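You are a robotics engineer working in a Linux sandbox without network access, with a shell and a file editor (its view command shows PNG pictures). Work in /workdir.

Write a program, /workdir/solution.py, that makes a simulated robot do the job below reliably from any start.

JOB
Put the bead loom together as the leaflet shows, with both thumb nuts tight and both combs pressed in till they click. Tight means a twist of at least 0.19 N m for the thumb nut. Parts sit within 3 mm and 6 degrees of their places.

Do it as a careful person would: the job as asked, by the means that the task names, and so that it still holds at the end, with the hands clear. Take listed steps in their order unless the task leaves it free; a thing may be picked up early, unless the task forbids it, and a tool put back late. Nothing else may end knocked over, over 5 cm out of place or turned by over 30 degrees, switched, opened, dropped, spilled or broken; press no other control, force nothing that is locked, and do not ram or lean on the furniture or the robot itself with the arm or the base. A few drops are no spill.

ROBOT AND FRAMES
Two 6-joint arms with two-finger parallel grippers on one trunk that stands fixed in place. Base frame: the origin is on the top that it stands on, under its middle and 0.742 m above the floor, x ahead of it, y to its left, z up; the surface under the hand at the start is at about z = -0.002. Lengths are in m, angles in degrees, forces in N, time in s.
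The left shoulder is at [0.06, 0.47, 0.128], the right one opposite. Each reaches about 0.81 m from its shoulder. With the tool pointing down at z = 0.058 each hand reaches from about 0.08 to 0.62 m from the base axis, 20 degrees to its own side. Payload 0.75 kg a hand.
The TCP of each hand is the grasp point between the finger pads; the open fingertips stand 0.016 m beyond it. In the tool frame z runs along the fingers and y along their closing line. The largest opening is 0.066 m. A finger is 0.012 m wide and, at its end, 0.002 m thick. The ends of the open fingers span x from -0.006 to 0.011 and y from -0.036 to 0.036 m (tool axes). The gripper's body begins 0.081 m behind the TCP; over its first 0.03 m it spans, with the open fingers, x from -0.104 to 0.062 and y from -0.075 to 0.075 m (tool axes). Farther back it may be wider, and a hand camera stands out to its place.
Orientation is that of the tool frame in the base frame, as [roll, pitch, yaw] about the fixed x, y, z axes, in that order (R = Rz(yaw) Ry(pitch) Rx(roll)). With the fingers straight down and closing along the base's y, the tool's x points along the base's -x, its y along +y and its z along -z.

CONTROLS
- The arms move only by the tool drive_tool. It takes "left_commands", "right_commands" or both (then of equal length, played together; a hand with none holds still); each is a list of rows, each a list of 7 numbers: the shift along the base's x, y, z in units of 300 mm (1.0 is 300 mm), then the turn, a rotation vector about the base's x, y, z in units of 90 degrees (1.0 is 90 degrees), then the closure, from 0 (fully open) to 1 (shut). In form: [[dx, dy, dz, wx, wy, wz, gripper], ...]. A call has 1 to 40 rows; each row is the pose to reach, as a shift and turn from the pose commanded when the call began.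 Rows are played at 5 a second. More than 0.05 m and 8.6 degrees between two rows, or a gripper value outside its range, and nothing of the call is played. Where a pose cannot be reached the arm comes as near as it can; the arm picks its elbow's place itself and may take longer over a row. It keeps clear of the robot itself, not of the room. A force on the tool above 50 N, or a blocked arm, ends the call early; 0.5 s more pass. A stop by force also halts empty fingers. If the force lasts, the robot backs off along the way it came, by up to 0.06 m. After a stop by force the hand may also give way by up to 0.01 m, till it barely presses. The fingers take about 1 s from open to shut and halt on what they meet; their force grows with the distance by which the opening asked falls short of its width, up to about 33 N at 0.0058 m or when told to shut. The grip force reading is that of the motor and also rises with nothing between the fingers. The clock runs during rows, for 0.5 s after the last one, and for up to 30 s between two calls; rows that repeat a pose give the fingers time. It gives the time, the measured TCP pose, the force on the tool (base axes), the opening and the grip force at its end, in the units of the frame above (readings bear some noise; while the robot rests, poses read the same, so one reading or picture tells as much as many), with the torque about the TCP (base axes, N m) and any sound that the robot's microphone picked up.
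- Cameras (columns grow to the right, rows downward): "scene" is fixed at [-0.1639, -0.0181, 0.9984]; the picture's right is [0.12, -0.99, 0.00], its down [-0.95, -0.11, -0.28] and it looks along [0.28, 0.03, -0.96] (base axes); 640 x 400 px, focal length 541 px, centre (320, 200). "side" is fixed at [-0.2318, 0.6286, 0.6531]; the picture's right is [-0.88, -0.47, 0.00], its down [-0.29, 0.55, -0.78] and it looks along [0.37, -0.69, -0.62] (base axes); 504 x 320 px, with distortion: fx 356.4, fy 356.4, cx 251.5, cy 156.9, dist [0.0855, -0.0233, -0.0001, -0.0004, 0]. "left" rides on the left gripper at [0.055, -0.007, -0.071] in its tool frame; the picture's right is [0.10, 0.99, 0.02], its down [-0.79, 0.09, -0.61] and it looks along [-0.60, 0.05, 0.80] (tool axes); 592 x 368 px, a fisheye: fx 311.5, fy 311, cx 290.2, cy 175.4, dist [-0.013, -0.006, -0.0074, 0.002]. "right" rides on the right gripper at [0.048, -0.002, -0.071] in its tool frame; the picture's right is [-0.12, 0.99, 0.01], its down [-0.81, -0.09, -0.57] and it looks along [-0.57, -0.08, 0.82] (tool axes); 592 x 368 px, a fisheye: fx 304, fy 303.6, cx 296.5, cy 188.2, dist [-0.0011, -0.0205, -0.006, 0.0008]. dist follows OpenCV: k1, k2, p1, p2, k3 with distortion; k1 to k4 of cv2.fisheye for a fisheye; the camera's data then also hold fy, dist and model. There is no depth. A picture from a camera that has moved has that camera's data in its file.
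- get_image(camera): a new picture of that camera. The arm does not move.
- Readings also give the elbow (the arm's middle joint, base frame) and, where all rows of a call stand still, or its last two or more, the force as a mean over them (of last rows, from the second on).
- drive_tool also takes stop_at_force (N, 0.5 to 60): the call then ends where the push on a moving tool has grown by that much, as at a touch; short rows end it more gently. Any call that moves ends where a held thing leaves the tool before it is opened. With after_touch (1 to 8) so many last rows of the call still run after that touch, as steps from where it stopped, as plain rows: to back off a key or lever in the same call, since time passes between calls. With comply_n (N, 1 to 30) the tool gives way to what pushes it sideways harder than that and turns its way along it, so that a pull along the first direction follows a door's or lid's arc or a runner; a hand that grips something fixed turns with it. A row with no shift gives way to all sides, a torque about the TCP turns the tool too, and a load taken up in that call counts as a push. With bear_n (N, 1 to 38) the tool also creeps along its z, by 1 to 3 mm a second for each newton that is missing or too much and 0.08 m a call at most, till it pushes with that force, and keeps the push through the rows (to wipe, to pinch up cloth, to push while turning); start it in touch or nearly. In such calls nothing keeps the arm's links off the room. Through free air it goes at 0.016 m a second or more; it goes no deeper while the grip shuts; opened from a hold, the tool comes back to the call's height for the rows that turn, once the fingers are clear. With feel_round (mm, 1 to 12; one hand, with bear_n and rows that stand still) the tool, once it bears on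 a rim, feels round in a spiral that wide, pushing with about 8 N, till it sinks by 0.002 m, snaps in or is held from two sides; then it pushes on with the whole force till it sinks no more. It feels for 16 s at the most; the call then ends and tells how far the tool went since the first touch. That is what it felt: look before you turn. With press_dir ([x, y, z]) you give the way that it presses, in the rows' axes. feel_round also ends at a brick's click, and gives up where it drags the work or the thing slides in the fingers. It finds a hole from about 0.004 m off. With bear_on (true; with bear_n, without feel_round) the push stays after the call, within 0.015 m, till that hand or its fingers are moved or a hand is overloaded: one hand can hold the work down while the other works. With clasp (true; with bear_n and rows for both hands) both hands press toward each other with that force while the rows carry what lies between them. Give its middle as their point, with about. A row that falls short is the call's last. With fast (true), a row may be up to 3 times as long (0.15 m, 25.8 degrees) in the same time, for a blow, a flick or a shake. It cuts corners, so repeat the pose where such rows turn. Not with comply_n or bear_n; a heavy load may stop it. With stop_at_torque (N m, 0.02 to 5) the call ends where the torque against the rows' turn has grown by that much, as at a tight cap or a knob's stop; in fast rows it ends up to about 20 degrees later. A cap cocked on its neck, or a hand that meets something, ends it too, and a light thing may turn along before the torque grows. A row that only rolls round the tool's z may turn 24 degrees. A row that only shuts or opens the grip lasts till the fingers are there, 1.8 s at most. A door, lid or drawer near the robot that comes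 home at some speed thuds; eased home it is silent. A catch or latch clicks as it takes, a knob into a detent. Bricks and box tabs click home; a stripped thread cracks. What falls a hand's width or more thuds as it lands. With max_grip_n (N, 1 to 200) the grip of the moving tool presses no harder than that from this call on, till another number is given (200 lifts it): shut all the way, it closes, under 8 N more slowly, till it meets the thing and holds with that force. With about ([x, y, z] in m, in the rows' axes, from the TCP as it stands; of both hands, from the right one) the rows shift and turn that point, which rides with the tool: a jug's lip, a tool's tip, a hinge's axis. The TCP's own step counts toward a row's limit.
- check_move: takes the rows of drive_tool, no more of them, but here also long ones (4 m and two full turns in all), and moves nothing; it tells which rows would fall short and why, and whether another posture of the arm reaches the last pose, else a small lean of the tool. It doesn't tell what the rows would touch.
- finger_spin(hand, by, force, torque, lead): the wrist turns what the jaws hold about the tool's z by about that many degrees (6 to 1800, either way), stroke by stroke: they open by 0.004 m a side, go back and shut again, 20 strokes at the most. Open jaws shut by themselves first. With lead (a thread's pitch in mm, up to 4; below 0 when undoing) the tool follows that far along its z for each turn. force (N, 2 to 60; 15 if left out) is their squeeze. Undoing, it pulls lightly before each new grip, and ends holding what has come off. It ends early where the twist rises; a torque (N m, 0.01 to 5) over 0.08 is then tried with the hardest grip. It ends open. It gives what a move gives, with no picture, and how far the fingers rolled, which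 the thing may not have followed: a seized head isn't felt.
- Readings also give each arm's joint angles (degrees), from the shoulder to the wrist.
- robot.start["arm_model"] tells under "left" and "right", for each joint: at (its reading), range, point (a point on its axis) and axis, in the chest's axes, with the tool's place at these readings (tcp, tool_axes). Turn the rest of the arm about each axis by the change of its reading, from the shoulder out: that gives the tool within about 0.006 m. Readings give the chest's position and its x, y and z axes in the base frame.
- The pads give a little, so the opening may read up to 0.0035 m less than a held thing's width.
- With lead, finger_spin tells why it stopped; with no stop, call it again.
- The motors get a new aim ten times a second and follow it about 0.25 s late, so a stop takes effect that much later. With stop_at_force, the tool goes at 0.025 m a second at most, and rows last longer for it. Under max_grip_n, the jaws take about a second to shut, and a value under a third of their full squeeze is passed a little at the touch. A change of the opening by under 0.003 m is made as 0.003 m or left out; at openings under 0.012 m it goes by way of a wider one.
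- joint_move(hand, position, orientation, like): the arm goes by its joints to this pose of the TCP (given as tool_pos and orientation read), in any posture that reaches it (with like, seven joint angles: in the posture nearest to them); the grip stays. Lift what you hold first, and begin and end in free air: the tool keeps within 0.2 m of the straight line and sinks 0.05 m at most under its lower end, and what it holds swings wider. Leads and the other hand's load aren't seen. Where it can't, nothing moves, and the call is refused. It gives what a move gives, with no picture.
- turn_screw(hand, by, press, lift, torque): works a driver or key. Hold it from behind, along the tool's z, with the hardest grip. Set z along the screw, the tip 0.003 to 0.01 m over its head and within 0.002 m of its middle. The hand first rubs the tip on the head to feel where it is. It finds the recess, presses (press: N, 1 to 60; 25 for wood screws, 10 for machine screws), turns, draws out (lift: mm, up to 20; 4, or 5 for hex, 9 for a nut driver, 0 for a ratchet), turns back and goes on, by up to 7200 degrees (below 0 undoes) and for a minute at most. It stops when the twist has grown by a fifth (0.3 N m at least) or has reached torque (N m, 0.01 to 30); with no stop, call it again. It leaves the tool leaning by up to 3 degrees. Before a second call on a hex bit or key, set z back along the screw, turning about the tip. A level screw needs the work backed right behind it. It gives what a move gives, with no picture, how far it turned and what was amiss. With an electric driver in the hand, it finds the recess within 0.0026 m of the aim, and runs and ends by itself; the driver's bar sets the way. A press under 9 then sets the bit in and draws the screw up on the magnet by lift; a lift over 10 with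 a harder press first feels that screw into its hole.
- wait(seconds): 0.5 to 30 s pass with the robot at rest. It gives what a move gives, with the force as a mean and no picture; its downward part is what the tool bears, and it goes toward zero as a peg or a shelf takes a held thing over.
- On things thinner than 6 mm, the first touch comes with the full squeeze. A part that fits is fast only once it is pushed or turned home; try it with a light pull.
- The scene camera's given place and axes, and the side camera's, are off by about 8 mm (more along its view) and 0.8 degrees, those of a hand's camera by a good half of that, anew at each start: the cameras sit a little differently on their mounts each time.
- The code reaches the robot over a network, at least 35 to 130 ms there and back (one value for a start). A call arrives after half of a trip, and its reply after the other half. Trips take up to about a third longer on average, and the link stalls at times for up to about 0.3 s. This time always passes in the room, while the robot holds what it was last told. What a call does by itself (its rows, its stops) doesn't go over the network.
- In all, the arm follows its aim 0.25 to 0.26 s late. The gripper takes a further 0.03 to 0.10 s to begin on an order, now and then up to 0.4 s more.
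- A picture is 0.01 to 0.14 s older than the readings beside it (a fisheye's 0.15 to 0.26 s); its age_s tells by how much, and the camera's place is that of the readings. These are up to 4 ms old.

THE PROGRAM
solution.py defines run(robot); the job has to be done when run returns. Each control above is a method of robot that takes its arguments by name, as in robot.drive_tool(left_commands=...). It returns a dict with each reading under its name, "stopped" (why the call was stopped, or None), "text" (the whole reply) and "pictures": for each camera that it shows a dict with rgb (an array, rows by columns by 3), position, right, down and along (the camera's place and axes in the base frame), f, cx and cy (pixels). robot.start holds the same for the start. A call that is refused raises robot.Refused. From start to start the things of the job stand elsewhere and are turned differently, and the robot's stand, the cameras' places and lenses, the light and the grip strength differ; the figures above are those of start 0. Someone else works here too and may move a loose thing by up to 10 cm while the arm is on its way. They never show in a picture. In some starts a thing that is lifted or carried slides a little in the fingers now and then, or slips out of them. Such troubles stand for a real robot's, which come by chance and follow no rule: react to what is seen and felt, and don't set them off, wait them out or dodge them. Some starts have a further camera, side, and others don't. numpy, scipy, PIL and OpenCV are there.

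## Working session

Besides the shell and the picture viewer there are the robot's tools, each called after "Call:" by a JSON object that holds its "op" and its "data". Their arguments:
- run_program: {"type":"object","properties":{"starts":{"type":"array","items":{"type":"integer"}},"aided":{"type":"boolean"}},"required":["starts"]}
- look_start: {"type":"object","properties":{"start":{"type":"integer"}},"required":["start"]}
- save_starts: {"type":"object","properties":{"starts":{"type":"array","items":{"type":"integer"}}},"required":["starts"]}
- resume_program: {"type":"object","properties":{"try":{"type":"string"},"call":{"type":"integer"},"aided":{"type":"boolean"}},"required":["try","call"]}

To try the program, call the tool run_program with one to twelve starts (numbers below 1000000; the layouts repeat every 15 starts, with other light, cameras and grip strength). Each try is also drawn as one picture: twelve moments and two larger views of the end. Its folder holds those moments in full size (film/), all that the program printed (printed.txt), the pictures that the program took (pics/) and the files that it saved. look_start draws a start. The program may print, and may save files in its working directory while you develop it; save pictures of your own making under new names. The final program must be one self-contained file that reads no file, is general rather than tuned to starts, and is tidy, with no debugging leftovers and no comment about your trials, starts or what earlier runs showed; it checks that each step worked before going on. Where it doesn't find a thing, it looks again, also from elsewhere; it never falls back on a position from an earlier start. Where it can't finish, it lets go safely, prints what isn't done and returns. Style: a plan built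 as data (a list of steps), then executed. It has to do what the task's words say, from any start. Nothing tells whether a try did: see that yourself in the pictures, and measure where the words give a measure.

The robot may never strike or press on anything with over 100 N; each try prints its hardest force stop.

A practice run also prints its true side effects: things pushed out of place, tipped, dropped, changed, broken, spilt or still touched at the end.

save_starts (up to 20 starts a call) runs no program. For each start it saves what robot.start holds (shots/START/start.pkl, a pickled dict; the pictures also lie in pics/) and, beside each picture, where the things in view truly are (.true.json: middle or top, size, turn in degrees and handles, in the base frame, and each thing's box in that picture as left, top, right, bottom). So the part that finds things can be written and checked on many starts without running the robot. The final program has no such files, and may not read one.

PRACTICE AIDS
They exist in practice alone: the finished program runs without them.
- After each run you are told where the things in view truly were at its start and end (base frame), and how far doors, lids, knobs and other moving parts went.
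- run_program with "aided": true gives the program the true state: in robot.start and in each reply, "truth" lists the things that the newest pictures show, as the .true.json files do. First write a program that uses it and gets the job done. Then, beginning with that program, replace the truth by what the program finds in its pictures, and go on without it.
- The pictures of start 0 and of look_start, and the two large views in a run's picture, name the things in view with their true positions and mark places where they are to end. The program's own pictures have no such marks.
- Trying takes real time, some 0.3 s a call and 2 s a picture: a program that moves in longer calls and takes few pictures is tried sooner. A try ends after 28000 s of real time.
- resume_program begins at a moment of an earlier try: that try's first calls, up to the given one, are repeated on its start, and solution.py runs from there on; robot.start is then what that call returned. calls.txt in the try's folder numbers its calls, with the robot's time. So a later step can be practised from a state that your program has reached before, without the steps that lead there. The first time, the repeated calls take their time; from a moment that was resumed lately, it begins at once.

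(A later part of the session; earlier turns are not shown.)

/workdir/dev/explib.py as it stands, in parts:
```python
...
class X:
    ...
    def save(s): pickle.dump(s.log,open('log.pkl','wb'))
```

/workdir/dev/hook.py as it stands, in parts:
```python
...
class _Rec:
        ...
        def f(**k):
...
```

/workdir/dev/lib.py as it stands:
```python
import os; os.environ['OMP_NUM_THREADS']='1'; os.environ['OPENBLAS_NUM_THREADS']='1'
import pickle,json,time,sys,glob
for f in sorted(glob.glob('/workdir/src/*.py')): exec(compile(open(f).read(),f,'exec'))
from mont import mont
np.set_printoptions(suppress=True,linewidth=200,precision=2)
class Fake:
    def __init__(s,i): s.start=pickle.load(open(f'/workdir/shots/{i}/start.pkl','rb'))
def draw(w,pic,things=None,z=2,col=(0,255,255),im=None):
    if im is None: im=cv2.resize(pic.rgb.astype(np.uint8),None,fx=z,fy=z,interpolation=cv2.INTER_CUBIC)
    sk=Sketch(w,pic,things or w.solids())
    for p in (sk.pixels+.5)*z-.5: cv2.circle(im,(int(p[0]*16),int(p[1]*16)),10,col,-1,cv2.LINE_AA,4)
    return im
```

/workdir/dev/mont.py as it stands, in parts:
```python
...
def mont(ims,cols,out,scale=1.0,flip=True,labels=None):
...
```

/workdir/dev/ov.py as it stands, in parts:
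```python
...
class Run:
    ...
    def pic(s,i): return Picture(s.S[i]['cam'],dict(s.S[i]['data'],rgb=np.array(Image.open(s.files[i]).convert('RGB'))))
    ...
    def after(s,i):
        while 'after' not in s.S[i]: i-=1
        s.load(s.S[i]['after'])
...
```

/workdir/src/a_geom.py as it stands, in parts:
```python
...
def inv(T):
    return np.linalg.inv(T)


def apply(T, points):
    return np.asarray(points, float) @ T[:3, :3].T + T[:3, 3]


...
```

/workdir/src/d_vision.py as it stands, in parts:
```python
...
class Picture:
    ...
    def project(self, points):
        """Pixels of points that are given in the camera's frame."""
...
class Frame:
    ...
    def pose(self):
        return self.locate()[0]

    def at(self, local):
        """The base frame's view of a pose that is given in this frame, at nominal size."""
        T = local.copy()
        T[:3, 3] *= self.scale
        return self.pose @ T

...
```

View /workdir/runs/005_start0/film.png

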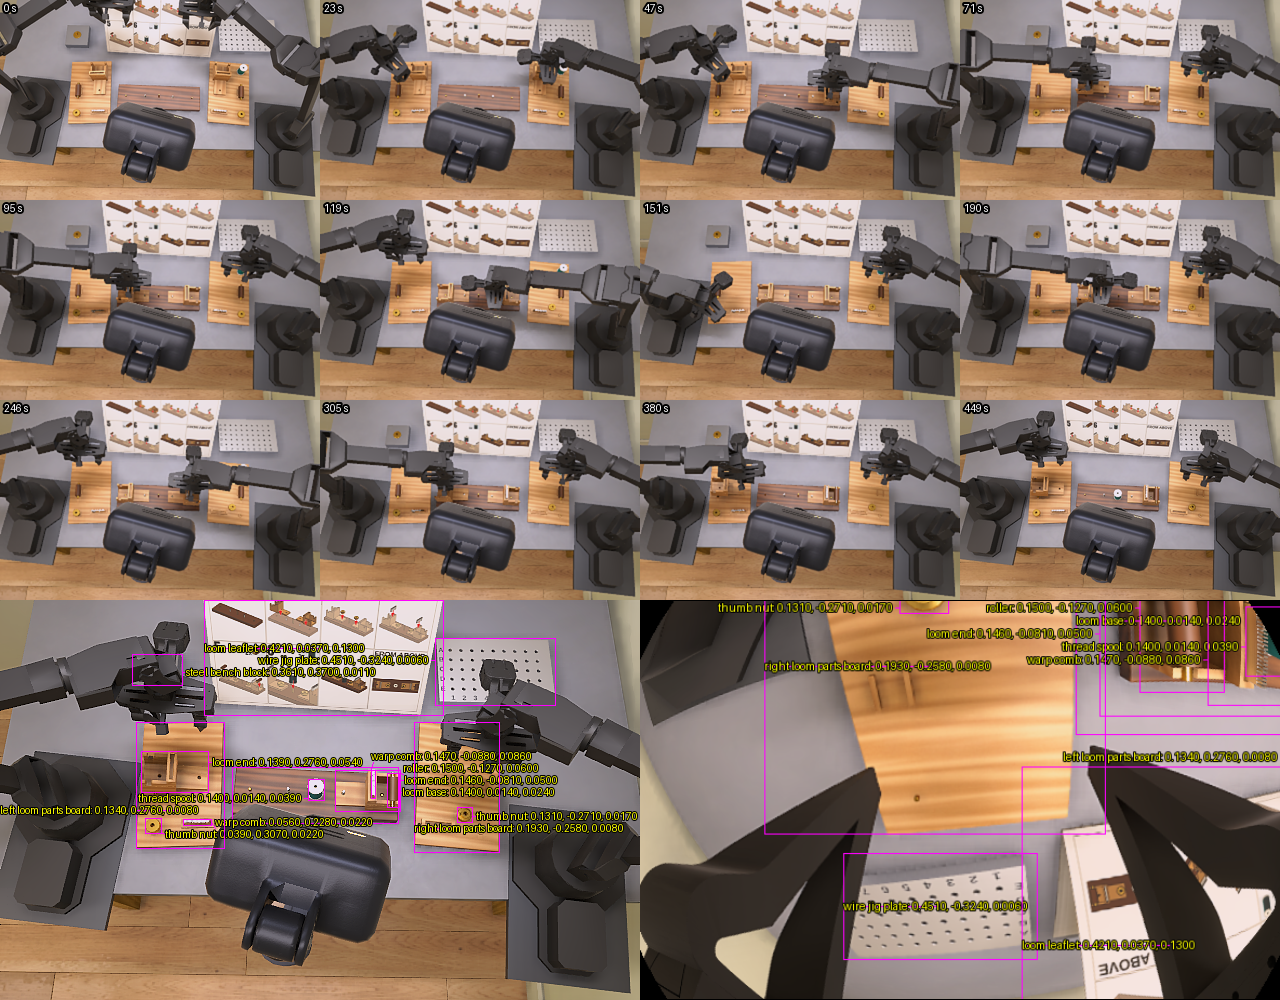

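```bash
cd /workdir && grep -n "^68 " runs/005_start0/trace.txt | cut -c150-700; sed -n 191,345p runs/005_start0/trace.txt | grep -v "image " | cut -c1-330
```

```text
bears again, or is held from two sides; the commanded pose is now the measured one ['the left tool went since the first touch: [-0.0013, 0.0022, -0.0138]', 'stopped in row 5 (left hand): it sank and bears again, or is held from two sides; the commanded pose is now the measured one']
      fit 0.62 chi 7 s=1.033 base:0.54/30 Rend:0.75/16 Rboard:0.75/165 Rnut:0.56/113 Rcomb:0.60/11 (0.1s)
    # pick miss seen [ 0.48  0.31 -0.28  0.05 -0.27  0.01]
84  right=2 t=109.1 p=[0.1025, -0.3074, 0.0352] F=[0.6, 0.9, 3.9] Mz=0.0 w=0.0258  
      TRUE ('roller', (0.194, -0.302, 0.021), -89.0, 0)
      TRUE ('thumb nut', (0.106, -0.305, 0.022), 91.0, 2)
      fit 0.69 chi 3 s=1.033 base:0.86/12 Rboard:0.73/166 (0.1s)
      fit 0.61 chi 5 s=1.034 Rnut:0.68/113 (0.1s)
86  right=5 t=111.0 p=[0.1037, -0.3057, 0.0509] F=[-1.0, 1.5, -8.9] Mz=-0.03 w=0.0258  
      TRUE ('thumb nut', (0.107, -0.303, 0.037), 91.0, 2)
87  right=4 t=113.2 p=[0.1048, -0.3025, 0.0719] F=[-1.5, -1.5, -0.2] Mz=0.02 w=0.0 stopped in row 4 (right hand): the held thing left the tool; the commanded pose is now the measured one ['stopped in row 4 (right hand): the held thing left the tool; the commanded pose is now the measured one']
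      TRUE ('thumb nut', (0.132, -0.271, 0.017), -169.0, 180)
      fit 0.87 chi 2 s=1.034 Rboard:0.92/255 Rroller:0.85/16 (0.1s)
      fit 0.17 chi 13 s=1.034 Rnut:0.22/29 (0.0s)
    # in hand [ 0.34  0.37 -0.1  -1.62  1.81  0.04]
89  right=14 t=117.0 p=[0.1409, -0.0388, 0.067] F=[1.8, 0.6, 4.4] Mz=0.0 w=0.0  
      fit 0.66 chi 2 s=1.034 base:0.75/102 Rend:0.65/215 Lend:0.84/22 (0.3s)
      fit 0.18 chi 7 s=1.034 Rnut:0.20/28 (0.0s)
91  right=1 t=118.3 p=[0.1405, -0.0444, 0.0621] F=[1.7, 12.3, -2.1] Mz=-0.01 w=0.0  
92  right=2 t=119.3 p=[0.1407, -0.044, 0.0581] F=[1.1, 9.5, 1.0] Mz=-0.04 w=0.0  
    # before look [-1.56  0.35 12.59 -0.1   0.01  0.19]
      fit 0.57 chi 2 s=1.034 base:0.67/87 Rend:0.55/260 Lend:0.85/22 (0.2s)
      fit 0.19 chi 3 s=1.034 Rnut:0.20/28 (0.0s)
    # hover [-1.57  0.61 12.75 -0.16  0.08  0.17]
94  right=1 t=120.7 p=[0.1429, -0.0456, 0.064] F=[1.3, 4.9, -4.6] Mz=0.03 w=0.0  
95  right=3 t=122.0 p=[0.1436, -0.0445, 0.0593] F=[0.1, 2.5, 3.9] Mz=-0.02 w=0.0  
    # before look [ 1.44  0.17 13.89  0.27 -0.13 -0.04]
      fit 0.57 chi 2 s=1.034 base:0.69/76 Rend:0.55/259 Lend:0.83/22 (0.1s)
      fit 0.24 chi 1 s=1.034 Rnut:0.26/26 (0.0s)
    # hover [ 1.33  0.43 13.95  0.26 -0.08  0.05]
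97  right=1 t=123.3 p=[0.1429, -0.0456, 0.0641] F=[-1.0, -0.9, -5.3] Mz=-0.01 w=0.0  
98  right=3 t=124.5 p=[0.143, -0.0468, 0.0571] F=[1.0, 1.9, 5.2] Mz=-0.02 w=0.0  
    # before look [ 0.72 -2.1  11.67 -0.04  0.09  0.12]
      fit 0.57 chi 0 s=1.034 base:0.69/77 Rend:0.53/270 Lend:0.85/22 (0.2s)
      fit 0.20 chi 6 s=1.034 Rnut:0.22/28 (0.0s)
    # hover [ 0.61 -1.94 11.61 -0.05  0.04  0.17]
100  right=1 t=125.8 p=[0.143, -0.0457, 0.0645] F=[-0.5, 0.3, -6.7] Mz=0.02 w=0.0  
101  right=3 t=127.0 p=[0.1437, -0.0453, 0.0618] F=[0.1, 2.4, 3.4] Mz=-0.05 w=0.0  
    # before look [ 1.42 -0.63 16.3  -0.24 -0.06 -0.17]
      fit 0.59 chi 1 s=1.034 base:0.72/73 Rend:0.56/265 Lend:0.86/21 (0.1s)
      fit 0.30 chi 1 s=1.034 Rnut:0.36/26 (0.0s)
    # hover [ 1.51 -0.22 16.55 -0.22 -0.08 -0.14]
103  right=1 t=128.2 p=[0.1413, -0.0442, 0.0641] F=[0.4, -0.2, -5.4] Mz=0.01 w=0.0  
104  right=3 t=129.5 p=[0.1414, -0.0459, 0.0572] F=[0.5, 4.2, 3.3] Mz=-0.04 w=0.0  
    # before look [-0.8  -0.85 11.85  0.18 -0.05  0.04]
      fit 0.59 chi 2 s=1.034 base:0.70/84 Rend:0.57/269 Lend:0.82/21 (0.1s)
      fit 0.25 chi 1 s=1.034 Rnut:0.28/26 (0.0s)
    # hover [-0.84 -1.05 11.76  0.05  0.04  0.02]
106  right=5 t=131.4 p=[0.1416, -0.0458, 0.0521] F=[-0.8, 0.3, 14.3] Mz=0.0 w=0.0  
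    # touch [-0.65 -1.    6.7  -0.31  0.11  0.02]
      fit 0.58 chi 1 s=1.034 base:0.69/84 Rend:0.54/262 Lend:0.89/23 (0.1s)
      fit 0.25 chi 1 s=1.034 Rnut:0.28/26 (0.0s)
    # seen [-0.83 -1.18  6.73 -0.35  0.15  0.05]
108 finger_spin hand=right by=1440 force=15 torque=0.26 lead=1 t=133.9 p=[0.1411, -0.0472, 0.0522] F=[-0.6, -6.9, -0.6] Mz=-0.05 w=0.0 the jaws are shut, and hold nothing ['fingers rolled: 0.0', 'strokes: 0', 'stopped: the jaws are shut, and hold nothing']
110 finger_spin hand=right by=1440 force=15 torque=0.26 lead=1 t=136.2 p=[0.1411, -0.0472, 0.0522] F=[-0.7, -6.2, -1.0] Mz=-0.01 w=0.0 the jaws are shut, and hold nothing ['fingers rolled: 0.0', 'strokes: 0', 'stopped: the jaws are shut, and hold nothing']
112 finger_spin hand=right by=1440 force=15 torque=0.26 lead=1 t=138.6 p=[0.1411, -0.0472, 0.0522] F=[-1.9, -6.2, -0.6] Mz=0.01 w=0.0 the jaws are shut, and hold nothing ['fingers rolled: 0.0', 'strokes: 0', 'stopped: the jaws are shut, and hold nothing']
114  right=2 t=140.6 p=[0.142, -0.0475, 0.0522] F=[-0.1, -2.1, 0.3] Mz=-0.03 w=0.035  
115  right=5 t=142.3 p=[0.1429, -0.0478, 0.0742] F=[-0.4, 0.6, -6.9] Mz=0.01 w=0.035  
116  right=4 t=143.8 p=[0.1423, -0.0481, 0.0872] F=[-1.1, 0.6, -6.1] Mz=0.02 w=0.0661  
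      fit 0.69 chi 3 s=1.034 base:0.85/174 Rend:0.71/293 Rnut:0.15/84 Lend:0.91/116 (0.2s)
    # seated [-0.13  0.74  0.7   0.79  0.06  0.  ]
118  right=18 t=148.6 p=[0.198, -0.2524, 0.1634] F=[4.3, 9.5, 0.1] Mz=0.06 w=0.0661  
    # STEP left nut
119  left=10 t=151.2 p=[0.0571, 0.3039, 0.0864] F=[0.9, 0.8, 4.4] Mz=0.06 w=0.0661  
      fit 0.63 chi 19 s=1.035 base:0.77/54 Lend:0.68/166 Lboard:0.71/242 Lnut:0.63/84 Lcomb:0.57/53 Lroller:0.88/55 (0.3s)
121  left=4 t=153.1 p=[0.0568, 0.3108, 0.0629] F=[-1.7, -1.3, 3.9] Mz=0.01 w=0.0429  
      fit 0.63 chi 6 s=1.036 base:0.72/31 Lend:0.77/41 Lboard:0.67/199 Lnut:0.56/98 Lroller:0.88/22 (0.2s)
123  left=5 t=155.1 p=[0.0554, 0.3117, 0.0458] F=[0.7, 0.2, 5.4] Mz=0.04 w=0.0429  
124  left=4 t=156.2 p=[0.0551, 0.3113, 0.0443] F=[-0.6, -0.1, 4.7] Mz=0.07 w=0.0429  ["left hand out of reach, approached as far as the arm can: row 2 (row 2: the arm would meet the robot's body; short by 0.006 m and 0.0 degrees)"]
    # pick miss [ 0.38 -0.45 -7.42 -0.1  -0.03 -0.  ]
125  left=1 t=157.1 p=[0.0559, 0.3126, 0.0449] F=[-0.7, -1.5, -7.4] Mz=0.01 w=0.0429  
126  left=4 t=158.3 p=[0.0552, 0.3118, 0.045] F=[-1.0, 1.2, 3.5] Mz=0.0 w=0.0429  ["left hand out of reach, approached as far as the arm can: row 3 (row 3: the arm would meet the robot's body; short by 0.005 m and 0.0 degrees)"]
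    # pick miss [ 0.38 -1.05 -8.06 -0.22  0.14  0.01]
127  left=1 t=159.2 p=[0.057, 0.312, 0.0449] F=[-0.9, -0.5, -0.6] Mz=0.01 w=0.0429  
128  left=4 t=160.5 p=[0.0571, 0.3121, 0.0435] F=[-0.6, -0.5, 6.0] Mz=0.02 w=0.0429  ["left hand out of reach, approached as far as the arm can: row 3 (row 3: the arm would meet the robot's body; short by 0.005 m and 0.0 degrees)"]
    # pick miss [-1.7  -1.11 -6.59 -0.31 -0.05  0.09]
129  left=1 t=161.3 p=[0.0567, 0.3079, 0.0487] F=[0.6, -0.9, -6.9] Mz=-0.01 w=0.0429  
130  left=5 t=162.8 p=[0.0566, 0.3102, 0.0436] F=[0.7, 0.5, 4.6] Mz=-0.08 w=0.0429  ["left hand out of reach, approached as far as the arm can: row 4 (row 4: the arm would meet the robot's body; short by 0.004 m and 0.0 degrees)"]
    # pick miss [-1.27  0.71 -6.75  0.33 -0.01  0.27]
131  left=1 t=163.7 p=[0.0551, 0.3102, 0.046] F=[0.9, -0.6, -6.5] Mz=-0.07 w=0.0429  
      fit 0.62 chi 4 s=1.035 base:0.68/32 Lend:0.73/25 Lboard:0.64/182 Lnut:0.58/111 Lroller:0.89/19 (0.2s)
    # pick miss seen [ 0.33  0.71 -9.15  0.04  0.01 -0.21]
133  left=2 t=165.7 p=[0.0546, 0.3094, 0.047] F=[0.2, -1.1, -4.9] Mz=-0.06 w=0.0  
      fit 0.55 chi 2 s=1.035 Lboard:0.59/172 (0.1s)
      fit 0.53 chi 11 s=1.036 Lnut:0.65/62 (0.1s)
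135  left=5 t=167.7 p=[0.053, 0.3035, 0.0651] F=[-0.8, -0.8, -6.9] Mz=-0.05 w=0.0  
136  left=4 t=169.1 p=[0.0523, 0.2952, 0.0882] F=[1.5, -1.6, -5.8] Mz=-0.01 w=0.0  
      fit 0.64 chi 3 s=1.036 Lboard:0.65/257 Lcomb:0.57/46 Lroller:0.82/47 (0.1s)
      fit 0.19 chi 8 s=1.036 Lnut:0.22/54 (0.1s)
    # in hand [ 0.72  0.87 -0.94  1.56  1.69 -0.09]
138  left=14 t=173.1 p=[0.1459, 0.0647, 0.067] F=[-1.1, -1.2, 4.2] Mz=0.03 w=0.0  
      fit 0.62 chi 7 s=1.036 base:0.75/59 Rend:0.86/13 Rnut:0.28/13 Lend:0.65/191 (0.2s)
      fit 0.20 chi 17 s=1.036 Lnut:0.28/31 (0.1s)
140  left=1 t=174.3 p=[0.1441, 0.0688, 0.0735] F=[1.0, -8.0, -2.4] Mz=0.0 w=0.0  
141  left=2 t=175.4 p=[0.1439, 0.0696, 0.0691] F=[1.5, -6.7, 1.2] Mz=0.04 w=0.0  
    # before look [-0.32  0.29 11.49 -0.24 -0.13 -0.  ]
      fit 0.59 chi 2 s=1.036 base:0.75/49 Rend:0.87/12 Rnut:0.22/15 Lend:0.60/239 (0.2s)
      fit 0.18 chi 10 s=1.036 Lnut:0.21/46 (0.1s)
    # hover [-0.52  0.26 11.47 -0.31 -0.15 -0.04]
143  left=5 t=177.5 p=[0.1432, 0.0691, 0.0583] F=[-0.4, -2.6, 3.6] Mz=0.0 w=0.0  
    # touch [-1.2   0.02  0.7   0.    0.12  0.07]
      fit 0.55 chi 3 s=1.036 base:0.78/49 Rend:0.84/14 Rnut:0.17/15 Lend:0.54/226 (0.1s)
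      fit 0.19 chi 0 s=1.036 Lnut:0.18/61 (0.1s)
    # seen [-0.84 -0.09  0.73  0.03  0.2   0.09]
145 finger_spin hand=left by=1440 force=15 torque=0.26 lead=1 t=180.1 p=[0.1431, 0.0697, 0.0576] F=[0.0, -2.6, 4.2] Mz=0.03 w=0.0 the jaws are shut, and hold nothing ['fingers rolled: 0.0', 'strokes: 0', 'stopped: the jaws are shut, and hold nothing']
147 finger_spin hand=left by=1440 force=15 torque=0.26 lead=1 t=182.5 p=[0.1431, 0.0697, 0.0576] F=[-0.4, -2.2, 4.1] Mz=0.05 w=0.0 the jaws are shut, and hold nothing ['fingers rolled: 0.0', 'strokes: 0', 'stopped: the jaws are shut, and hold nothing']
149 finger_spin hand=left by=1440 force=15 torque=0.26 lead=1 t=184.9 p=[0.1431, 0.0697, 0.0576] F=[-0.4, -2.2, 3.8] Mz=0.01 w=0.0 the jaws are shut, and hold nothing ['fingers rolled: 0.0', 'strokes: 0', 'stopped: the jaws are shut, and hold nothing']
151  left=2 t=186.6 p=[0.1431, 0.0697, 0.0575] F=[1.1, -1.4, 3.5] Mz=0.04 w=0.035  
152  left=5 t=188.3 p=[0.1437, 0.0717, 0.0793] F=[-0.7, -0.6, -5.7] Mz=-0.08 w=0.035  
153  left=4 t=189.7 p=[0.144, 0.0725, 0.0904] F=[-1.2, 0.8, -5.5] Mz=-0.04 w=0.0661  
      fit 0.63 chi 11 s=1.036 base:0.84/164 Rend:0.84/181 Rnut:0.18/58 Lend:0.72/233 Lnut:0.20/90 (0.3s)
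    # seated [1.71 0.69 4.03 0.38 0.1  0.  ]
155  left=17 t=194.2 p=[0.2046, 0.2659, 0.1659] F=[3.7, -7.0, 1.8] Mz=-0.02 w=0.0661  
    # STEP right comb
156  right=18 t=198.5 p=[0.1098, -0.2221, 0.0927] F=[0.1, -0.2, 4.4] Mz=-0.01 w=0.0661  
      fit 0.68 chi 8 s=1.036 base:0.63/151 Rend:0.69/319 Lend:0.76/22 Rboard:0.77/192 Rcomb:0.81/83 Rroller:0.92/12 (0.3s)
158  right=4 t=200.4 p=[0.1074, -0.2234, 0.0665] F=[0.3, 0.8, 4.8] Mz=0.04 w=0.0224  
      fit 0.68 chi 7 s=1.036 base:0.66/91 Rend:0.70/110 Rboard:0.72/172 Rcomb:0.80/70 Rroller:0.82/9 (0.2s)
160  right=4 t=202.2 p=[0.107, -0.2228, 0.0491] F=[1.9, 0.7, 5.1] Mz=-0.01 w=0.0224  
161  right=3 t=203.4 p=[0.1069, -0.2225, 0.0421] F=[-0.8, 1.1, 4.5] Mz=0.03 w=0.0224  
    # pick miss [ 0.59 -0.35 -0.72  0.02 -0.17 -0.18]
      fit 0.61 chi 8 s=1.037 base:0.58/76 Rend:0.72/66 Rboard:0.63/116 Rcomb:0.71/84 (0.1s)
    # pick miss seen [ 0.82  0.27 -1.18  0.11 -0.25 -0.2 ]
163  right=2 t=205.2 p=[0.1065, -0.2241, 0.04] F=[-0.1, 3.1, 3.5] Mz=-0.03 w=0.0042  
      TRUE ('warp comb', (0.108, -0.224, 0.022), 1.0, 0)
      TRUE ('thumb nut', (0.131, -0.271, 0.017), -169.0, 180)
```

```bash
cd /workdir && sed -n 346,470p runs/005_start0/trace.txt | grep -v -e "image " -e "before look" | sed -e "s/; the commanded pose is now the measured one//g" | cut -c1-260
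```

```text
      fit 0.68 chi 4 s=1.037 base:0.69/60 Rend:0.75/10 Rboard:0.77/93 (0.1s)
      fit 0.61 chi 0 s=1.037 Rcomb:0.68/82 (0.1s)
165  right=5 t=207.2 p=[0.1075, -0.2229, 0.0558] F=[-0.9, 2.5, -6.6] Mz=-0.02 w=0.0042  
      TRUE ('warp comb', (0.109, -0.223, 0.037), 1.0, 0)
166  right=4 t=208.7 p=[0.1094, -0.2213, 0.078] F=[0.8, 2.9, -5.7] Mz=-0.02 w=0.0042  
      TRUE ('warp comb', (0.111, -0.221, 0.06), 1.0, 1)
      fit 0.71 chi 1 s=1.037 base:0.61/81 Rend:0.77/47 Lend:0.56/5 Rboard:0.80/162 Rroller:0.88/9 (0.1s)
      fit 0.63 chi 1 s=1.037 Rcomb:0.71/82 (0.1s)
    # in hand [-0.15  0.13  0.71 -0.57 -0.09  0.38]
168  right=17 t=213.1 p=[0.1488, -0.0899, 0.1207] F=[0.0, 1.1, 4.2] Mz=0.02 w=0.0042  
      TRUE ('warp comb', (0.15, -0.09, 0.101), -85.0, 2)
      fit 0.47 chi 63 s=1.037 base:0.77/169 Rend:0.70/366 Rnut:0.12/68 Lend:0.83/61 Lnut:0.20/36 Rboard:0.65/239 Rroller:0.87/55 Rspool:0.70/32 (0.3s)
      fit 0.63 chi 4 s=1.037 Rcomb:0.73/80 (0.0s)
170  right=1 t=214.5 p=[0.1454, -0.0909, 0.1191] F=[3.6, 11.4, 0.2] Mz=0.02 w=0.0042  
      TRUE ('warp comb', (0.147, -0.091, 0.099), -86.0, 3)
171  right=3 t=215.7 p=[0.145, -0.0901, 0.1153] F=[1.7, 7.2, 2.4] Mz=0.01 w=0.0042  
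      TRUE ('warp comb', (0.147, -0.09, 0.096), -86.0, 2)
      fit 0.62 chi 8 s=1.037 base:0.72/217 Rend:0.70/352 Rnut:0.12/69 Lend:0.86/61 Lnut:0.22/36 Rboard:0.64/241 Rroller:0.85/56 Rspool:0.72/17 (0.3s)
      fit 0.62 chi 3 s=1.037 Rcomb:0.71/78 (0.0s)
    # hover [-0.24  0.09 17.08  0.03  0.11 -0.15]
173  right=6 t=218.1 p=[0.1453, -0.0894, 0.1103] F=[-0.5, 1.2, 19.7] Mz=-0.01 w=0.0042  
      TRUE ('loom end', (0.147, -0.084, 0.05), -86.0, 0)
      TRUE ('warp comb', (0.147, -0.09, 0.091), -86.0, 1)
    # touch [-0.07  0.95 12.07  0.31  0.13  0.16]
      fit 0.62 chi 8 s=1.037 base:0.71/215 Rend:0.68/364 Rnut:0.14/71 Lend:0.85/61 Lnut:0.21/34 Rboard:0.66/240 Rroller:0.86/56 Rspool:0.70/16 (0.3s)
      fit 0.66 chi 2 s=1.037 Rcomb:0.76/78 (0.0s)
    # seen [-0.4   0.37 12.16  0.34  0.13  0.14]
175  right=5 bear_n=4 feel_round=3 t=232.1 p=[0.1461, -0.089, 0.1058] F=[0.3, 3.5, 4.6] Mz=0.02 w=0.0042 stopped in row 5 (right hand): it sank and bears again, or is held from two sides ['the right tool went since the first touch: [0.0008, 0.0006, -0.0045]', 
      TRUE ('loom end', (0.147, -0.083, 0.05), -86.0, 0)
      TRUE ('warp comb', (0.148, -0.09, 0.087), -86.0, 2)
      fit 0.65 chi 2 s=1.036 base:0.72/212 Rend:0.68/370 Rnut:0.15/73 Lend:0.88/55 Lnut:0.31/26 Rboard:0.68/239 Rroller:0.87/57 Rspool:0.68/15 (0.3s)
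      fit 0.72 chi 1 s=1.036 Rcomb:0.83/71 (0.0s)
    # felt [ 0.22  0.11  7.22 -1.08  1.27  0.23]
177  right=5 t=234.2 p=[0.1452, -0.0901, 0.1058] F=[1.5, 3.5, 14.3] Mz=0.0 w=0.0042  
      TRUE ('warp comb', (0.147, -0.09, 0.087), -86.0, 1)
      fit 0.63 chi 4 s=1.036 base:0.67/202 Rend:0.68/379 Rnut:0.11/73 Lend:0.85/59 Lnut:0.22/33 Rboard:0.68/234 Rroller:0.87/58 Rspool:0.79/15 (0.3s)
      fit 0.72 chi 0 s=1.036 Rcomb:0.83/71 (0.0s)
    # down [ 0.41  0.16  7.02  1.02 -0.47  0.12]
179  right=12 bear_n=12 t=237.8 p=[0.1453, -0.0901, 0.1058] F=[0.2, 2.5, 15.7] Mz=-0.02 w=0.0042  
      TRUE ('warp comb', (0.147, -0.09, 0.087), -86.0, 2)
    # pressed [ 0.53  0.32  7.02  1.3  -0.55  0.13]
180  right=12 bear_n=22 t=240.8 p=[0.1453, -0.0902, 0.1056] F=[-0.6, -5.5, 25.6] Mz=-0.01 w=0.0042  
    # pressed [ 0.57  0.7   6.81  2.08 -0.72  0.15]
181  right=12 bear_n=34 t=243.9 p=[0.1456, -0.0905, 0.1041] F=[-1.4, -9.2, 37.1] Mz=0.04 w=0.0042  ['heard: snap']
      TRUE ('warp comb', (0.147, -0.09, 0.086), -86.0, 0)
    # pressed [ 0.97  0.77  5.32  2.68 -1.    0.17]
      fit 0.62 chi 6 s=1.036 base:0.64/176 Rend:0.68/376 Rnut:0.11/73 Lend:0.83/63 Lnut:0.23/37 Rboard:0.71/222 Rroller:0.87/51 Rspool:0.67/15 (0.2s)
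      fit 0.57 chi 3 s=1.036 Rcomb:0.66/72 (0.0s)
    # pressed [ 0.32  0.47  5.74  2.35 -0.51  0.18]
183  right=2 t=246.4 p=[0.1455, -0.0908, 0.1042] F=[0.6, 0.3, 0.4] Mz=0.01 w=0.0152  
184  right=5 t=248.1 p=[0.1442, -0.0924, 0.112] F=[-1.0, -1.2, -5.6] Mz=-0.03 w=0.0152  
185  right=4 t=249.5 p=[0.1435, -0.0944, 0.1135] F=[-2.0, -6.0, -2.0] Mz=0.01 w=0.0661  
      fit 0.64 chi 4 s=1.036 base:0.63/200 Rend:0.71/457 Rnut:0.12/69 Rcomb:0.65/110 Lend:0.87/55 Lnut:0.26/30 Rboard:0.68/236 Rroller:0.86/57 (0.3s)
    # seated [ 0.31 -0.23  5.89  0.51  0.94  0.05]
187  right=9 t=252.4 p=[0.198, -0.2476, 0.149] F=[4.2, 7.8, 0.2] Mz=-0.04 w=0.0661  
    # STEP left comb
188  left=16 t=256.3 p=[0.0704, 0.2258, 0.0905] F=[0.7, -0.8, 5.0] Mz=-0.02 w=0.0661  
      fit 0.64 chi 6 s=1.037 base:0.58/158 Rend:0.68/43 Rnut:0.38/24 Lend:0.68/280 Lboard:0.75/182 Lcomb:0.67/92 (0.3s)
190  left=4 t=258.2 p=[0.0732, 0.2298, 0.0668] F=[-0.9, -1.5, 5.0] Mz=0.0 w=0.0228  
      fit 0.62 chi 8 s=1.037 base:0.51/99 Rend:0.73/19 Lend:0.64/109 Lboard:0.72/159 Lcomb:0.67/107 (0.2s)
192  left=4 t=260.0 p=[0.0714, 0.2312, 0.0517] F=[0.4, -1.8, 4.2] Mz=-0.02 w=0.0228  
193  left=4 t=261.5 p=[0.0712, 0.2304, 0.0446] F=[0.3, 0.9, 4.2] Mz=0.0 w=0.0228  
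    # pick miss [-0.1  -0.06 -1.49  0.16  0.12  0.26]
194  left=1 t=262.3 p=[0.0719, 0.2289, 0.0527] F=[-1.6, 0.3, -6.3] Mz=-0.03 w=0.0228  
195  left=4 t=263.8 p=[0.0721, 0.2296, 0.0426] F=[1.0, -1.7, 4.7] Mz=0.04 w=0.0228  
    # pick miss [-1.21  0.81  0.49  0.12 -0.05  0.12]
196  left=1 t=264.7 p=[0.0723, 0.2268, 0.0527] F=[1.2, -0.1, -6.0] Mz=0.01 w=0.0228  
197  left=4 t=266.1 p=[0.0722, 0.2293, 0.0427] F=[-0.5, -0.6, 4.0] Mz=0.01 w=0.0228  
    # pick miss [-1.31  1.04  0.43  0.1   0.03  0.13]
198  left=1 t=267.0 p=[0.0709, 0.2291, 0.0522] F=[1.4, 0.5, -6.3] Mz=-0.1 w=0.0228  
199  left=4 t=268.5 p=[0.0695, 0.2305, 0.0434] F=[-0.5, -2.5, 4.0] Mz=0.03 w=0.0228  
    # pick miss [ 1.54 -0.24 -0.25 -0.32 -0.17 -0.14]
200  left=1 t=269.4 p=[0.0697, 0.2287, 0.0527] F=[0.8, -0.2, -6.4] Mz=0.03 w=0.0228  
      fit 0.61 chi 8 s=1.037 base:0.53/90 Lend:0.62/76 Lboard:0.74/148 Lcomb:0.64/118 (0.2s)
    # pick miss seen [ 1.52  1.18 -9.88 -0.07  0.17 -0.12]
202  left=2 t=271.0 p=[0.07, 0.2287, 0.0533] F=[0.4, -2.1, -5.4] Mz=0.03 w=0.0  
      fit 0.68 chi 2 s=1.037 base:0.52/21 Lend:0.55/8 Lboard:0.78/127 (0.1s)
      fit 0.56 chi 2 s=1.036 Lcomb:0.65/63 (0.1s)
204  left=5 t=273.1 p=[0.0708, 0.2291, 0.0703] F=[-0.3, 0.6, -6.5] Mz=-0.03 w=0.0  
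205  left=4 t=274.6 p=[0.0718, 0.2294, 0.0921] F=[0.9, 0.0, -6.7] Mz=-0.04 w=0.0  
      fit 0.77 chi 1 s=1.036 base:0.77/38 Rend:0.93/11 Rnut:0.38/22 Lend:0.36/7 Lboard:0.87/172 (0.2s)
      fit 0.44 chi 19 s=1.036 Lcomb:0.58/54 (0.1s)
    # in hand [-1.47 -0.25  0.81 -3.04 -0.58 -4.58]
207  left=16 t=278.9 p=[0.1512, 0.1233, 0.1362] F=[0.2, -0.1, 3.5] Mz=0.02 w=0.0  
      fit 0.43 chi 70 s=1.036 base:0.79/110 Rend:0.76/105 Rnut:0.14/49 Lend:0.69/395 Lnut:0.11/67 Lboard:0.72/170 Lroller:0.79/28 (0.3s)
      fit 0.16 chi 10 s=1.036 Lcomb:0.18/56 (0.0s)
209  left=1 t=280.2 p=[0.1454, 0.1199, 0.1363] F=[-1.9, 8.7, -2.5] Mz=0.02 w=0.0  
210  left=4 t=281.7 p=[0.146, 0.1198, 0.1259] F=[-0.2, -0.5, 4.2] Mz=0.03 w=0.0  
      fit 0.59 chi 16 s=1.036 base:0.83/125 Rend:0.73/104 Rnut:0.14/51 Lend:0.73/387 Lnut:0.11/70 Lboard:0.62/168 Lroller:0.76/27 (0.3s)
      fit 0.31 chi 5 s=1.036 Lcomb:0.36/54 (0.0s)
    # hover [-0.06 -0.55 15.09 -0.1   0.18  0.03]
212  left=5 t=283.9 p=[0.1462, 0.1201, 0.1179] F=[-0.1, 0.4, 1.2] Mz=0.0 w=0.0  
    # touch [ 0.39 -0.18  7.01 -0.18 -0.14 -0.14]
      fit 0.62 chi 8 s=1.036 base:0.86/125 Rend:0.73/97 Rnut:0.12/54 Lend:0.72/417 Lnut:0.13/74 Lboard:0.65/156 Lroller:0.80/22 (0.3s)
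      fit 0.33 chi 3 s=1.036 Lcomb:0.39/46 (0.0s)
    # seen [ 0.57 -0.05  6.98 -0.12 -0.08 -0.18]
214  left=5 t=286.0 p=[0.1446, 0.1197, 0.1077] F=[-0.3, -1.1, 4.0] Mz=-0.01 w=0.0  
      fit 0.62 chi 3 s=1.036 base:0.85/131 Rend:0.74/92 Rnut:0.08/56 Lend:0.72/420 Lnut:0.13/77 Lboard:0.60/145 Lroller:0.80/18 (0.3s)
      fit 0.13 chi 3 s=1.036 Lcomb:0.12/44 (0.0s)
    # down [-0.43 -0.33 -3.34 -0.22 -0.11 -0.16]
216  left=12 bear_n=12 t=289.6 p=[0.1445, 0.1185, 0.0911] F=[-2.0, 2.1, 14.2] Mz=0.11 w=0.0  
    # pressed [ -0.06  -2.18 -19.59  -1.07  -0.21   0.19]
217  left=12 bear_n=22 t=292.7 p=[0.1445, 0.1185, 0.091] F=[-3.7, 6.1, 29.5] Mz=0.12 w=0.0  
    # pressed [ -0.02  -2.33 -19.65  -1.27  -0.22   0.2 ]
218  left=12 bear_n=34 t=295.7 p=[0.1444, 0.1184, 0.091] F=[-3.3, 9.2, 40.2] Mz=0.14 w=0.0  
    # pressed [ -0.02  -2.62 -19.61  -1.56  -0.33   0.21]
```

```bash
cd /workdir && awk '/STEP right roller/{p=1} /STEP left roller/{p=0} /STEP right spool/{p=1} p' runs/005_start0/trace.txt | grep -E "#|feel|bear|w=0.0(1|2)" | grep -v -e "before look" -e "pick miss" | sed -e "s/; the commanded pose is now the measured one//g" | cut -c1-200 | grep -v "right=[134] "; grep -n -i "force" runs/005_start0/trace.txt | grep -v finger_spin | head -3 | cut -c1-400
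```

```text
    # STEP right roller
232  right=2 t=316.8 p=[0.1956, -0.3014, 0.0321] F=[0.6, -0.2, 5.0] Mz=0.0 w=0.0194  
234  right=5 t=318.8 p=[0.1945, -0.3011, 0.0491] F=[2.2, 1.0, -7.5] Mz=0.03 w=0.0194  
    # in hand [ 0.01 -0.08 -0.18 -0.04  0.28 -0.02]
237  right=10 t=323.3 p=[0.1542, -0.1348, 0.0985] F=[0.0, 1.2, 3.2] Mz=-0.01 w=0.0194  
240  right=5 t=326.2 p=[0.1519, -0.128, 0.0856] F=[-0.1, 1.3, 4.2] Mz=-0.03 w=0.0194  
    # hover [ 0.95 -0.17 19.8  -0.3   0.59 -0.05]
    # hover [ 1.3  -0.72 19.59  0.13  0.15 -0.09]
    # hover [ 0.81  0.44 18.9   0.39 -0.39 -0.3 ]
    # hover [-0.31  1.54 15.23 -0.13  0.03 -0.12]
    # hover [-1.03  0.52 16.23 -0.05  0.06 -0.07]
254  right=5 t=338.3 p=[0.1519, -0.1282, 0.0765] F=[-0.7, 1.3, 4.8] Mz=-0.04 w=0.0194  
    # touch [ 0.98 -0.61 11.26 -0.16 -0.13  0.33]
    # seen [ 0.44 -0.68 10.55 -0.17 -0.86  0.29]
256  right=6 t=340.5 p=[0.1515, -0.1279, 0.0698] F=[-2.4, -1.7, 14.6] Mz=-0.02 w=0.0194  
    # down [-0.06 -0.21  3.99  0.42  0.37 -0.19]
258  right=2 t=342.9 p=[0.1513, -0.1278, 0.0698] F=[1.7, 2.2, 1.0] Mz=-0.03 w=0.0296  
259  right=5 t=344.6 p=[0.1511, -0.1304, 0.0994] F=[-0.9, 1.2, -7.7] Mz=-0.02 w=0.0296  
    # seated [   0.65   -0.55    5.42   -0.68    6.18 -179.41]
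    # STEP right spool
316  right=2 t=414.4 p=[0.2816, -0.2978, 0.0463] F=[2.1, 1.7, 7.7] Mz=-0.06 w=0.0251  ['stops so far: 11, the hardest at 73 N']
318  right=5 t=416.4 p=[0.282, -0.2979, 0.0626] F=[1.8, 1.6, -7.6] Mz=-0.04 w=0.0251  ['stops so far: 11, the hardest at 73 N']
    # in hand [ 0.18 -0.13  0.13  0.09  0.1   0.  ]
321  right=18 t=422.5 p=[0.1562, 0.0055, 0.1047] F=[-0.4, 1.5, 3.8] Mz=0.02 w=0.0251  ['stops so far: 11, the hardest at 73 N']
    # hover [ 2.43 -3.9  36.99 -1.19  1.28  0.04]
    # hover [ 0.26 -1.68 36.52 -0.32  0.44  0.  ]
    # hover [ 0.65  2.59 40.25  0.55 -0.12 -0.12]
    # hover [-0.35 -0.18 37.84 -0.08  0.09  0.19]
335  right=6 t=435.6 p=[0.1406, 0.0131, 0.0793] F=[1.0, 1.9, 4.0] Mz=-0.01 w=0.0251  ['stops so far: 11, the hardest at 73 N']
    # touch [-0.04  0.79 27.84  0.04  0.09  0.1 ]
    # seen [-0.2   0.57 27.9   0.1   0.11  0.22]
337  right=12 t=439.1 p=[0.1411, 0.0139, 0.0522] F=[1.0, -1.2, 17.4] Mz=0.01 w=0.0251  ['stops so far: 11, the hardest at 73 N']
    # down [ 0.21  0.76  1.1  -0.13  0.22  0.24]
    # seated [   0.8    -0.2     1.48   -0.34   -0.47 -179.9 ]
596:263  left=7 t=351.1 p=[0.1484, 0.3025, 0.1021] F=[-1.3, -1.7, -1.6] Mz=0.02 w=0.0004 stopped in row 7 (left hand): the force on the tool passed its limit at 62 N (the readings are from after the stop); the commanded pose is now the measured one ['stops so far: 1, the hardest at 62 N', 'stopped in row 7 (left hand): the force on the tool passed its limit at 62 N (the readings are from after the
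601:265  left=7 t=352.9 p=[0.1488, 0.2992, 0.1022] F=[-2.4, 2.7, 3.0] Mz=-0.03 w=0.0015 stopped in row 4 (left hand): the force on the tool passed its limit at 60 N (the readings are from after the stop); the commanded pose is now the measured one ['stops so far: 2, the hardest at 62 N', 'stopped in row 4 (left hand): the force on the tool passed its limit at 60 N (the readings are from after the 
607:267  left=13 t=355.0 p=[0.1514, 0.2862, 0.1039] F=[-0.3, -3.9, 2.1] Mz=0.04 w=0.0372 stopped in row 5 (left hand): the force on the tool passed its limit at 58 N (the readings are from after the stop); the commanded pose is now the measured one ['stops so far: 3, the hardest at 62 N', 'stopped in row 5 (left hand): the force on the tool passed its limit at 58 N (the readings are from after the
```

```bash
cd /workdir && grep -n "image" runs/005_start0/trace.txt | tail -32 | awk '{printf "%s:%s:%s ", $1,$3,$5}'; python3 dev/ov.py 005_start0 "[28,29,30,12,41,63]" z
```

```text
548:247:right:85 557:250:right:86 567:253:right:87 576:255:right:88 583:257:right:89 591:261:right:90 599:264:left:91 604:266:left:92 637:276:left:93 644:278:left:94 649:281:left:95 654:283:left:96 660:286:left:97 667:289:left:98 674:292:left:99 681:295:left:100 687:297:left:101 692:299:left:102 699:303:left:103 705:306:right:104 708:308:right:105 719:315:right:106 724:317:right:107 731:320:right:108 737:322:right:109 745:325:right:110 754:328:right:111 763:331:right:112 772:334:right:113 779:336:right:114 789:338:right:115 796:342:right:116 
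```

View /tmp/m.jpg

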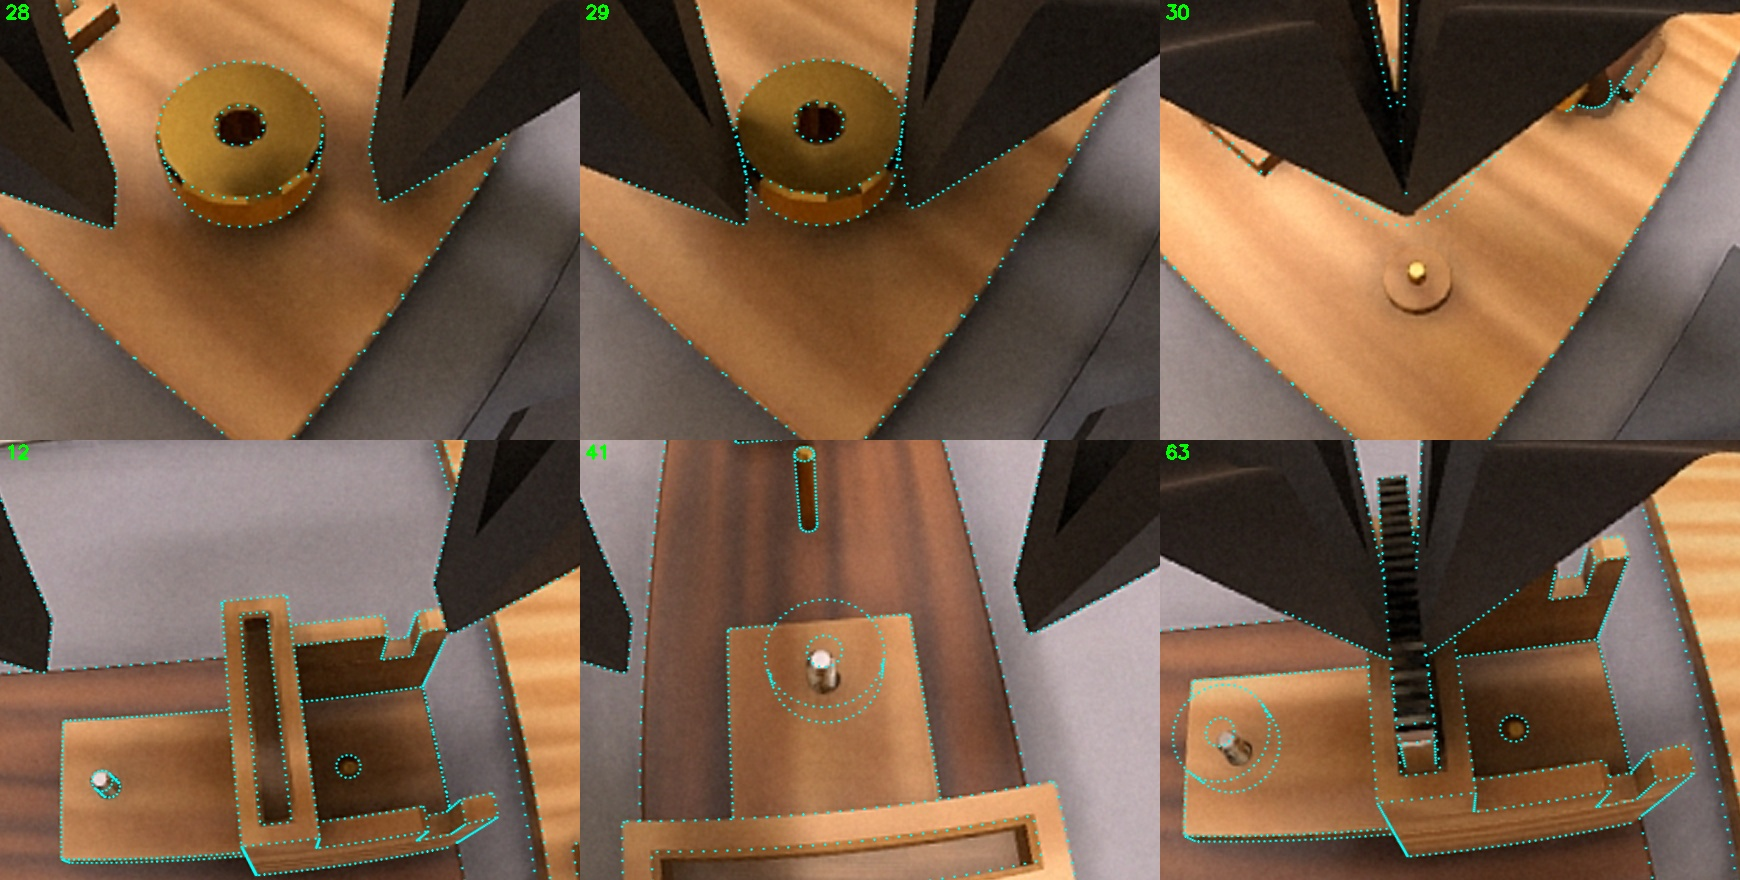

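```bash
cd /workdir/dev && cat > z.py <<'EOF'
from ov import *
# zoom on a named thing: z.py run "[(pic,'name'),...]" [half] [o]
def zoom(r,i,name,half=45,over=False,pt=(0,0,5),out=420):
    p=r.pic(i); r.after(i); f=r.n[name]
    c=p.project(apply(inv(r.w.cameras[p.camera].pose),f.at(pose(pt))[:3,3][None]))[0]
    im=draw(r.w,p) if over else cv2.resize(p.rgb.astype(np.uint8),None,fx=2,fy=2,interpolation=cv2.INTER_CUBIC)
    im=cv2.getRectSubPix(np.ascontiguousarray(im),(4*half,4*half),(2*c[0],2*c[1]))
    return cv2.resize(im,(out,out),interpolation=cv2.INTER_CUBIC)
if __name__=='__main__':
    r=Run(sys.argv[1]); L=eval(sys.argv[2]); ims=[zoom(r,*a) for a in L]
    mont(ims,min(4,len(ims)),'/tmp/m.jpg',1,labels=[a[0] for a in L])
EOF
python3 z.py 005_start0 "[(26,'right nut',35),(27,'right nut',45),(42,'left nut',35),(43,'left nut',45),(89,'right roller',90,1),(90,'right roller',70),(90,'right roller',70,1),(116,'right roller',60)]"
```

```text
(no output)
```

View /tmp/m.jpg

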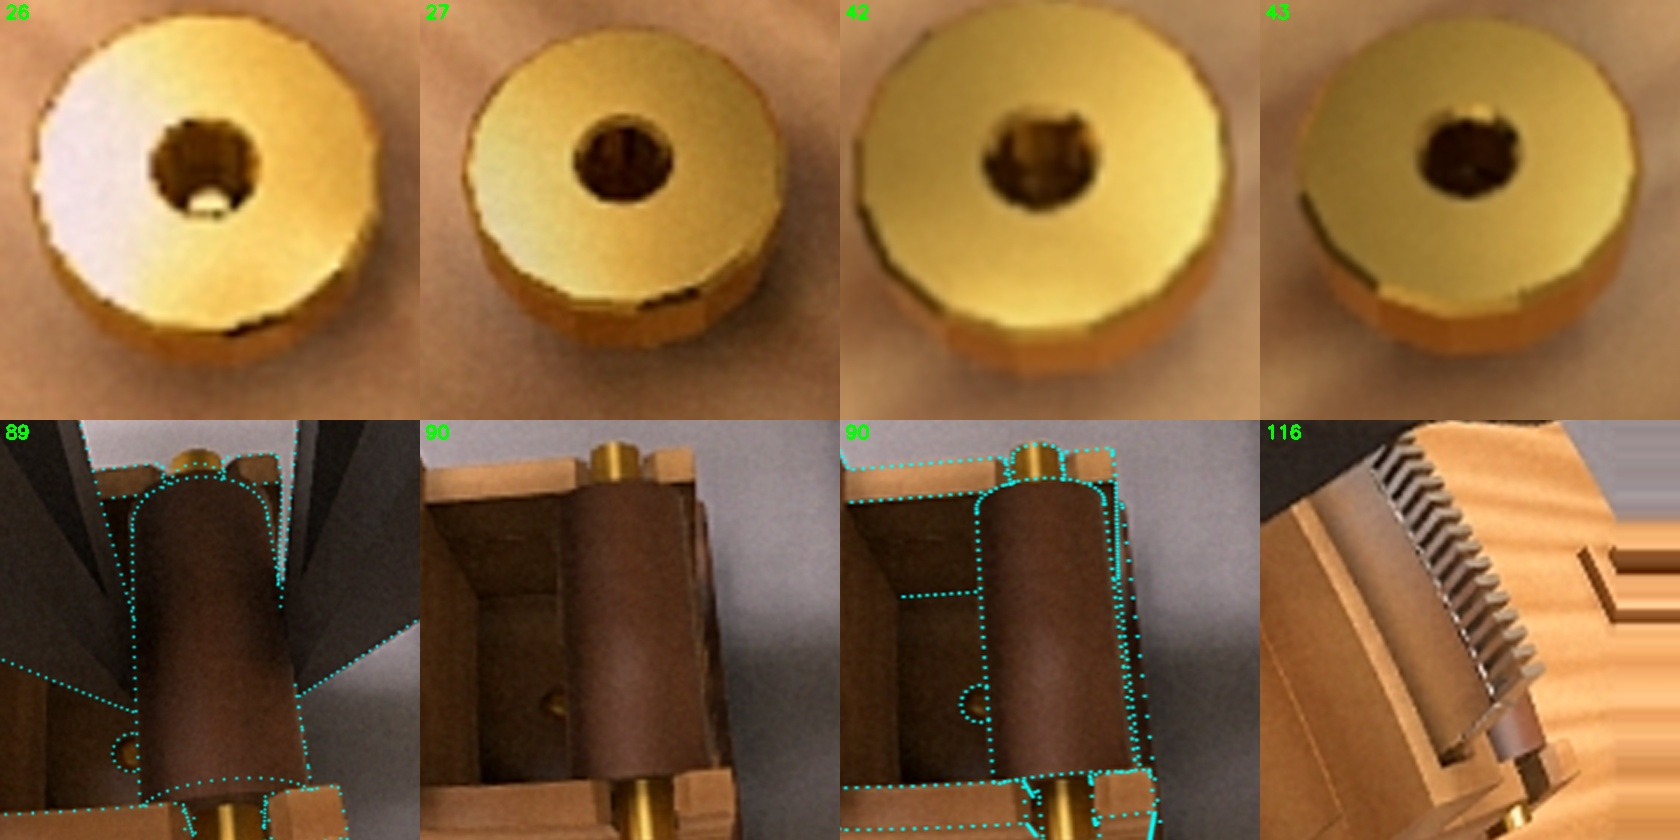

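```bash
cd /workdir/dev && python3 z.py 005_start0 "[(12,'right end',30,0,(43.7,25,38)),(12,'right end',30,0,(43.7,-25,38)),(12,'right end',30,1,(43.7,25,38)),(25,'left end',30,0,(43.7,-25,38)),(8,'right end',40,0,(43.7,25,38)),(19,'left end',40,0,(43.7,-25,38)),(90,'right end',35,0,(43.7,25,38)),(90,'right end',35,1,(43.7,25,38))]"; ls ../pics ../runs/00[234]*/pics | head -30; cp /tmp/m.jpg /tmp/m1.jpg; python3 -c "
from PIL import Image
im=Image.open('/workdir/start0/pics/000_left.png').rotate(180); im2=Image.open('/workdir/start0/pics/000_right.png').rotate(180)
o=Image.new('RGB',(1184,368)); o.paste(im,(0,0)); o.paste(im2,(592,0)); o.resize((1776,552),Image.BICUBIC).save('/tmp/m2.jpg',quality=92)"
```

```text
../pics:

../runs/002_start0/pics:
000_left.json
000_left.png
000_right.json
000_right.png
000_scene.json
000_scene.png
000_side.json
000_side.png
003_scene.json
003_scene.png
005_left.json
005_left.png
007_left.json
007_left.png
010_left.json
010_left.png
012_left.json
012_left.png
017_left.json
017_left.png
019_left.json
019_left.png
021_left.json
021_left.png
024_left.json
024_left.png
027_right.json
```

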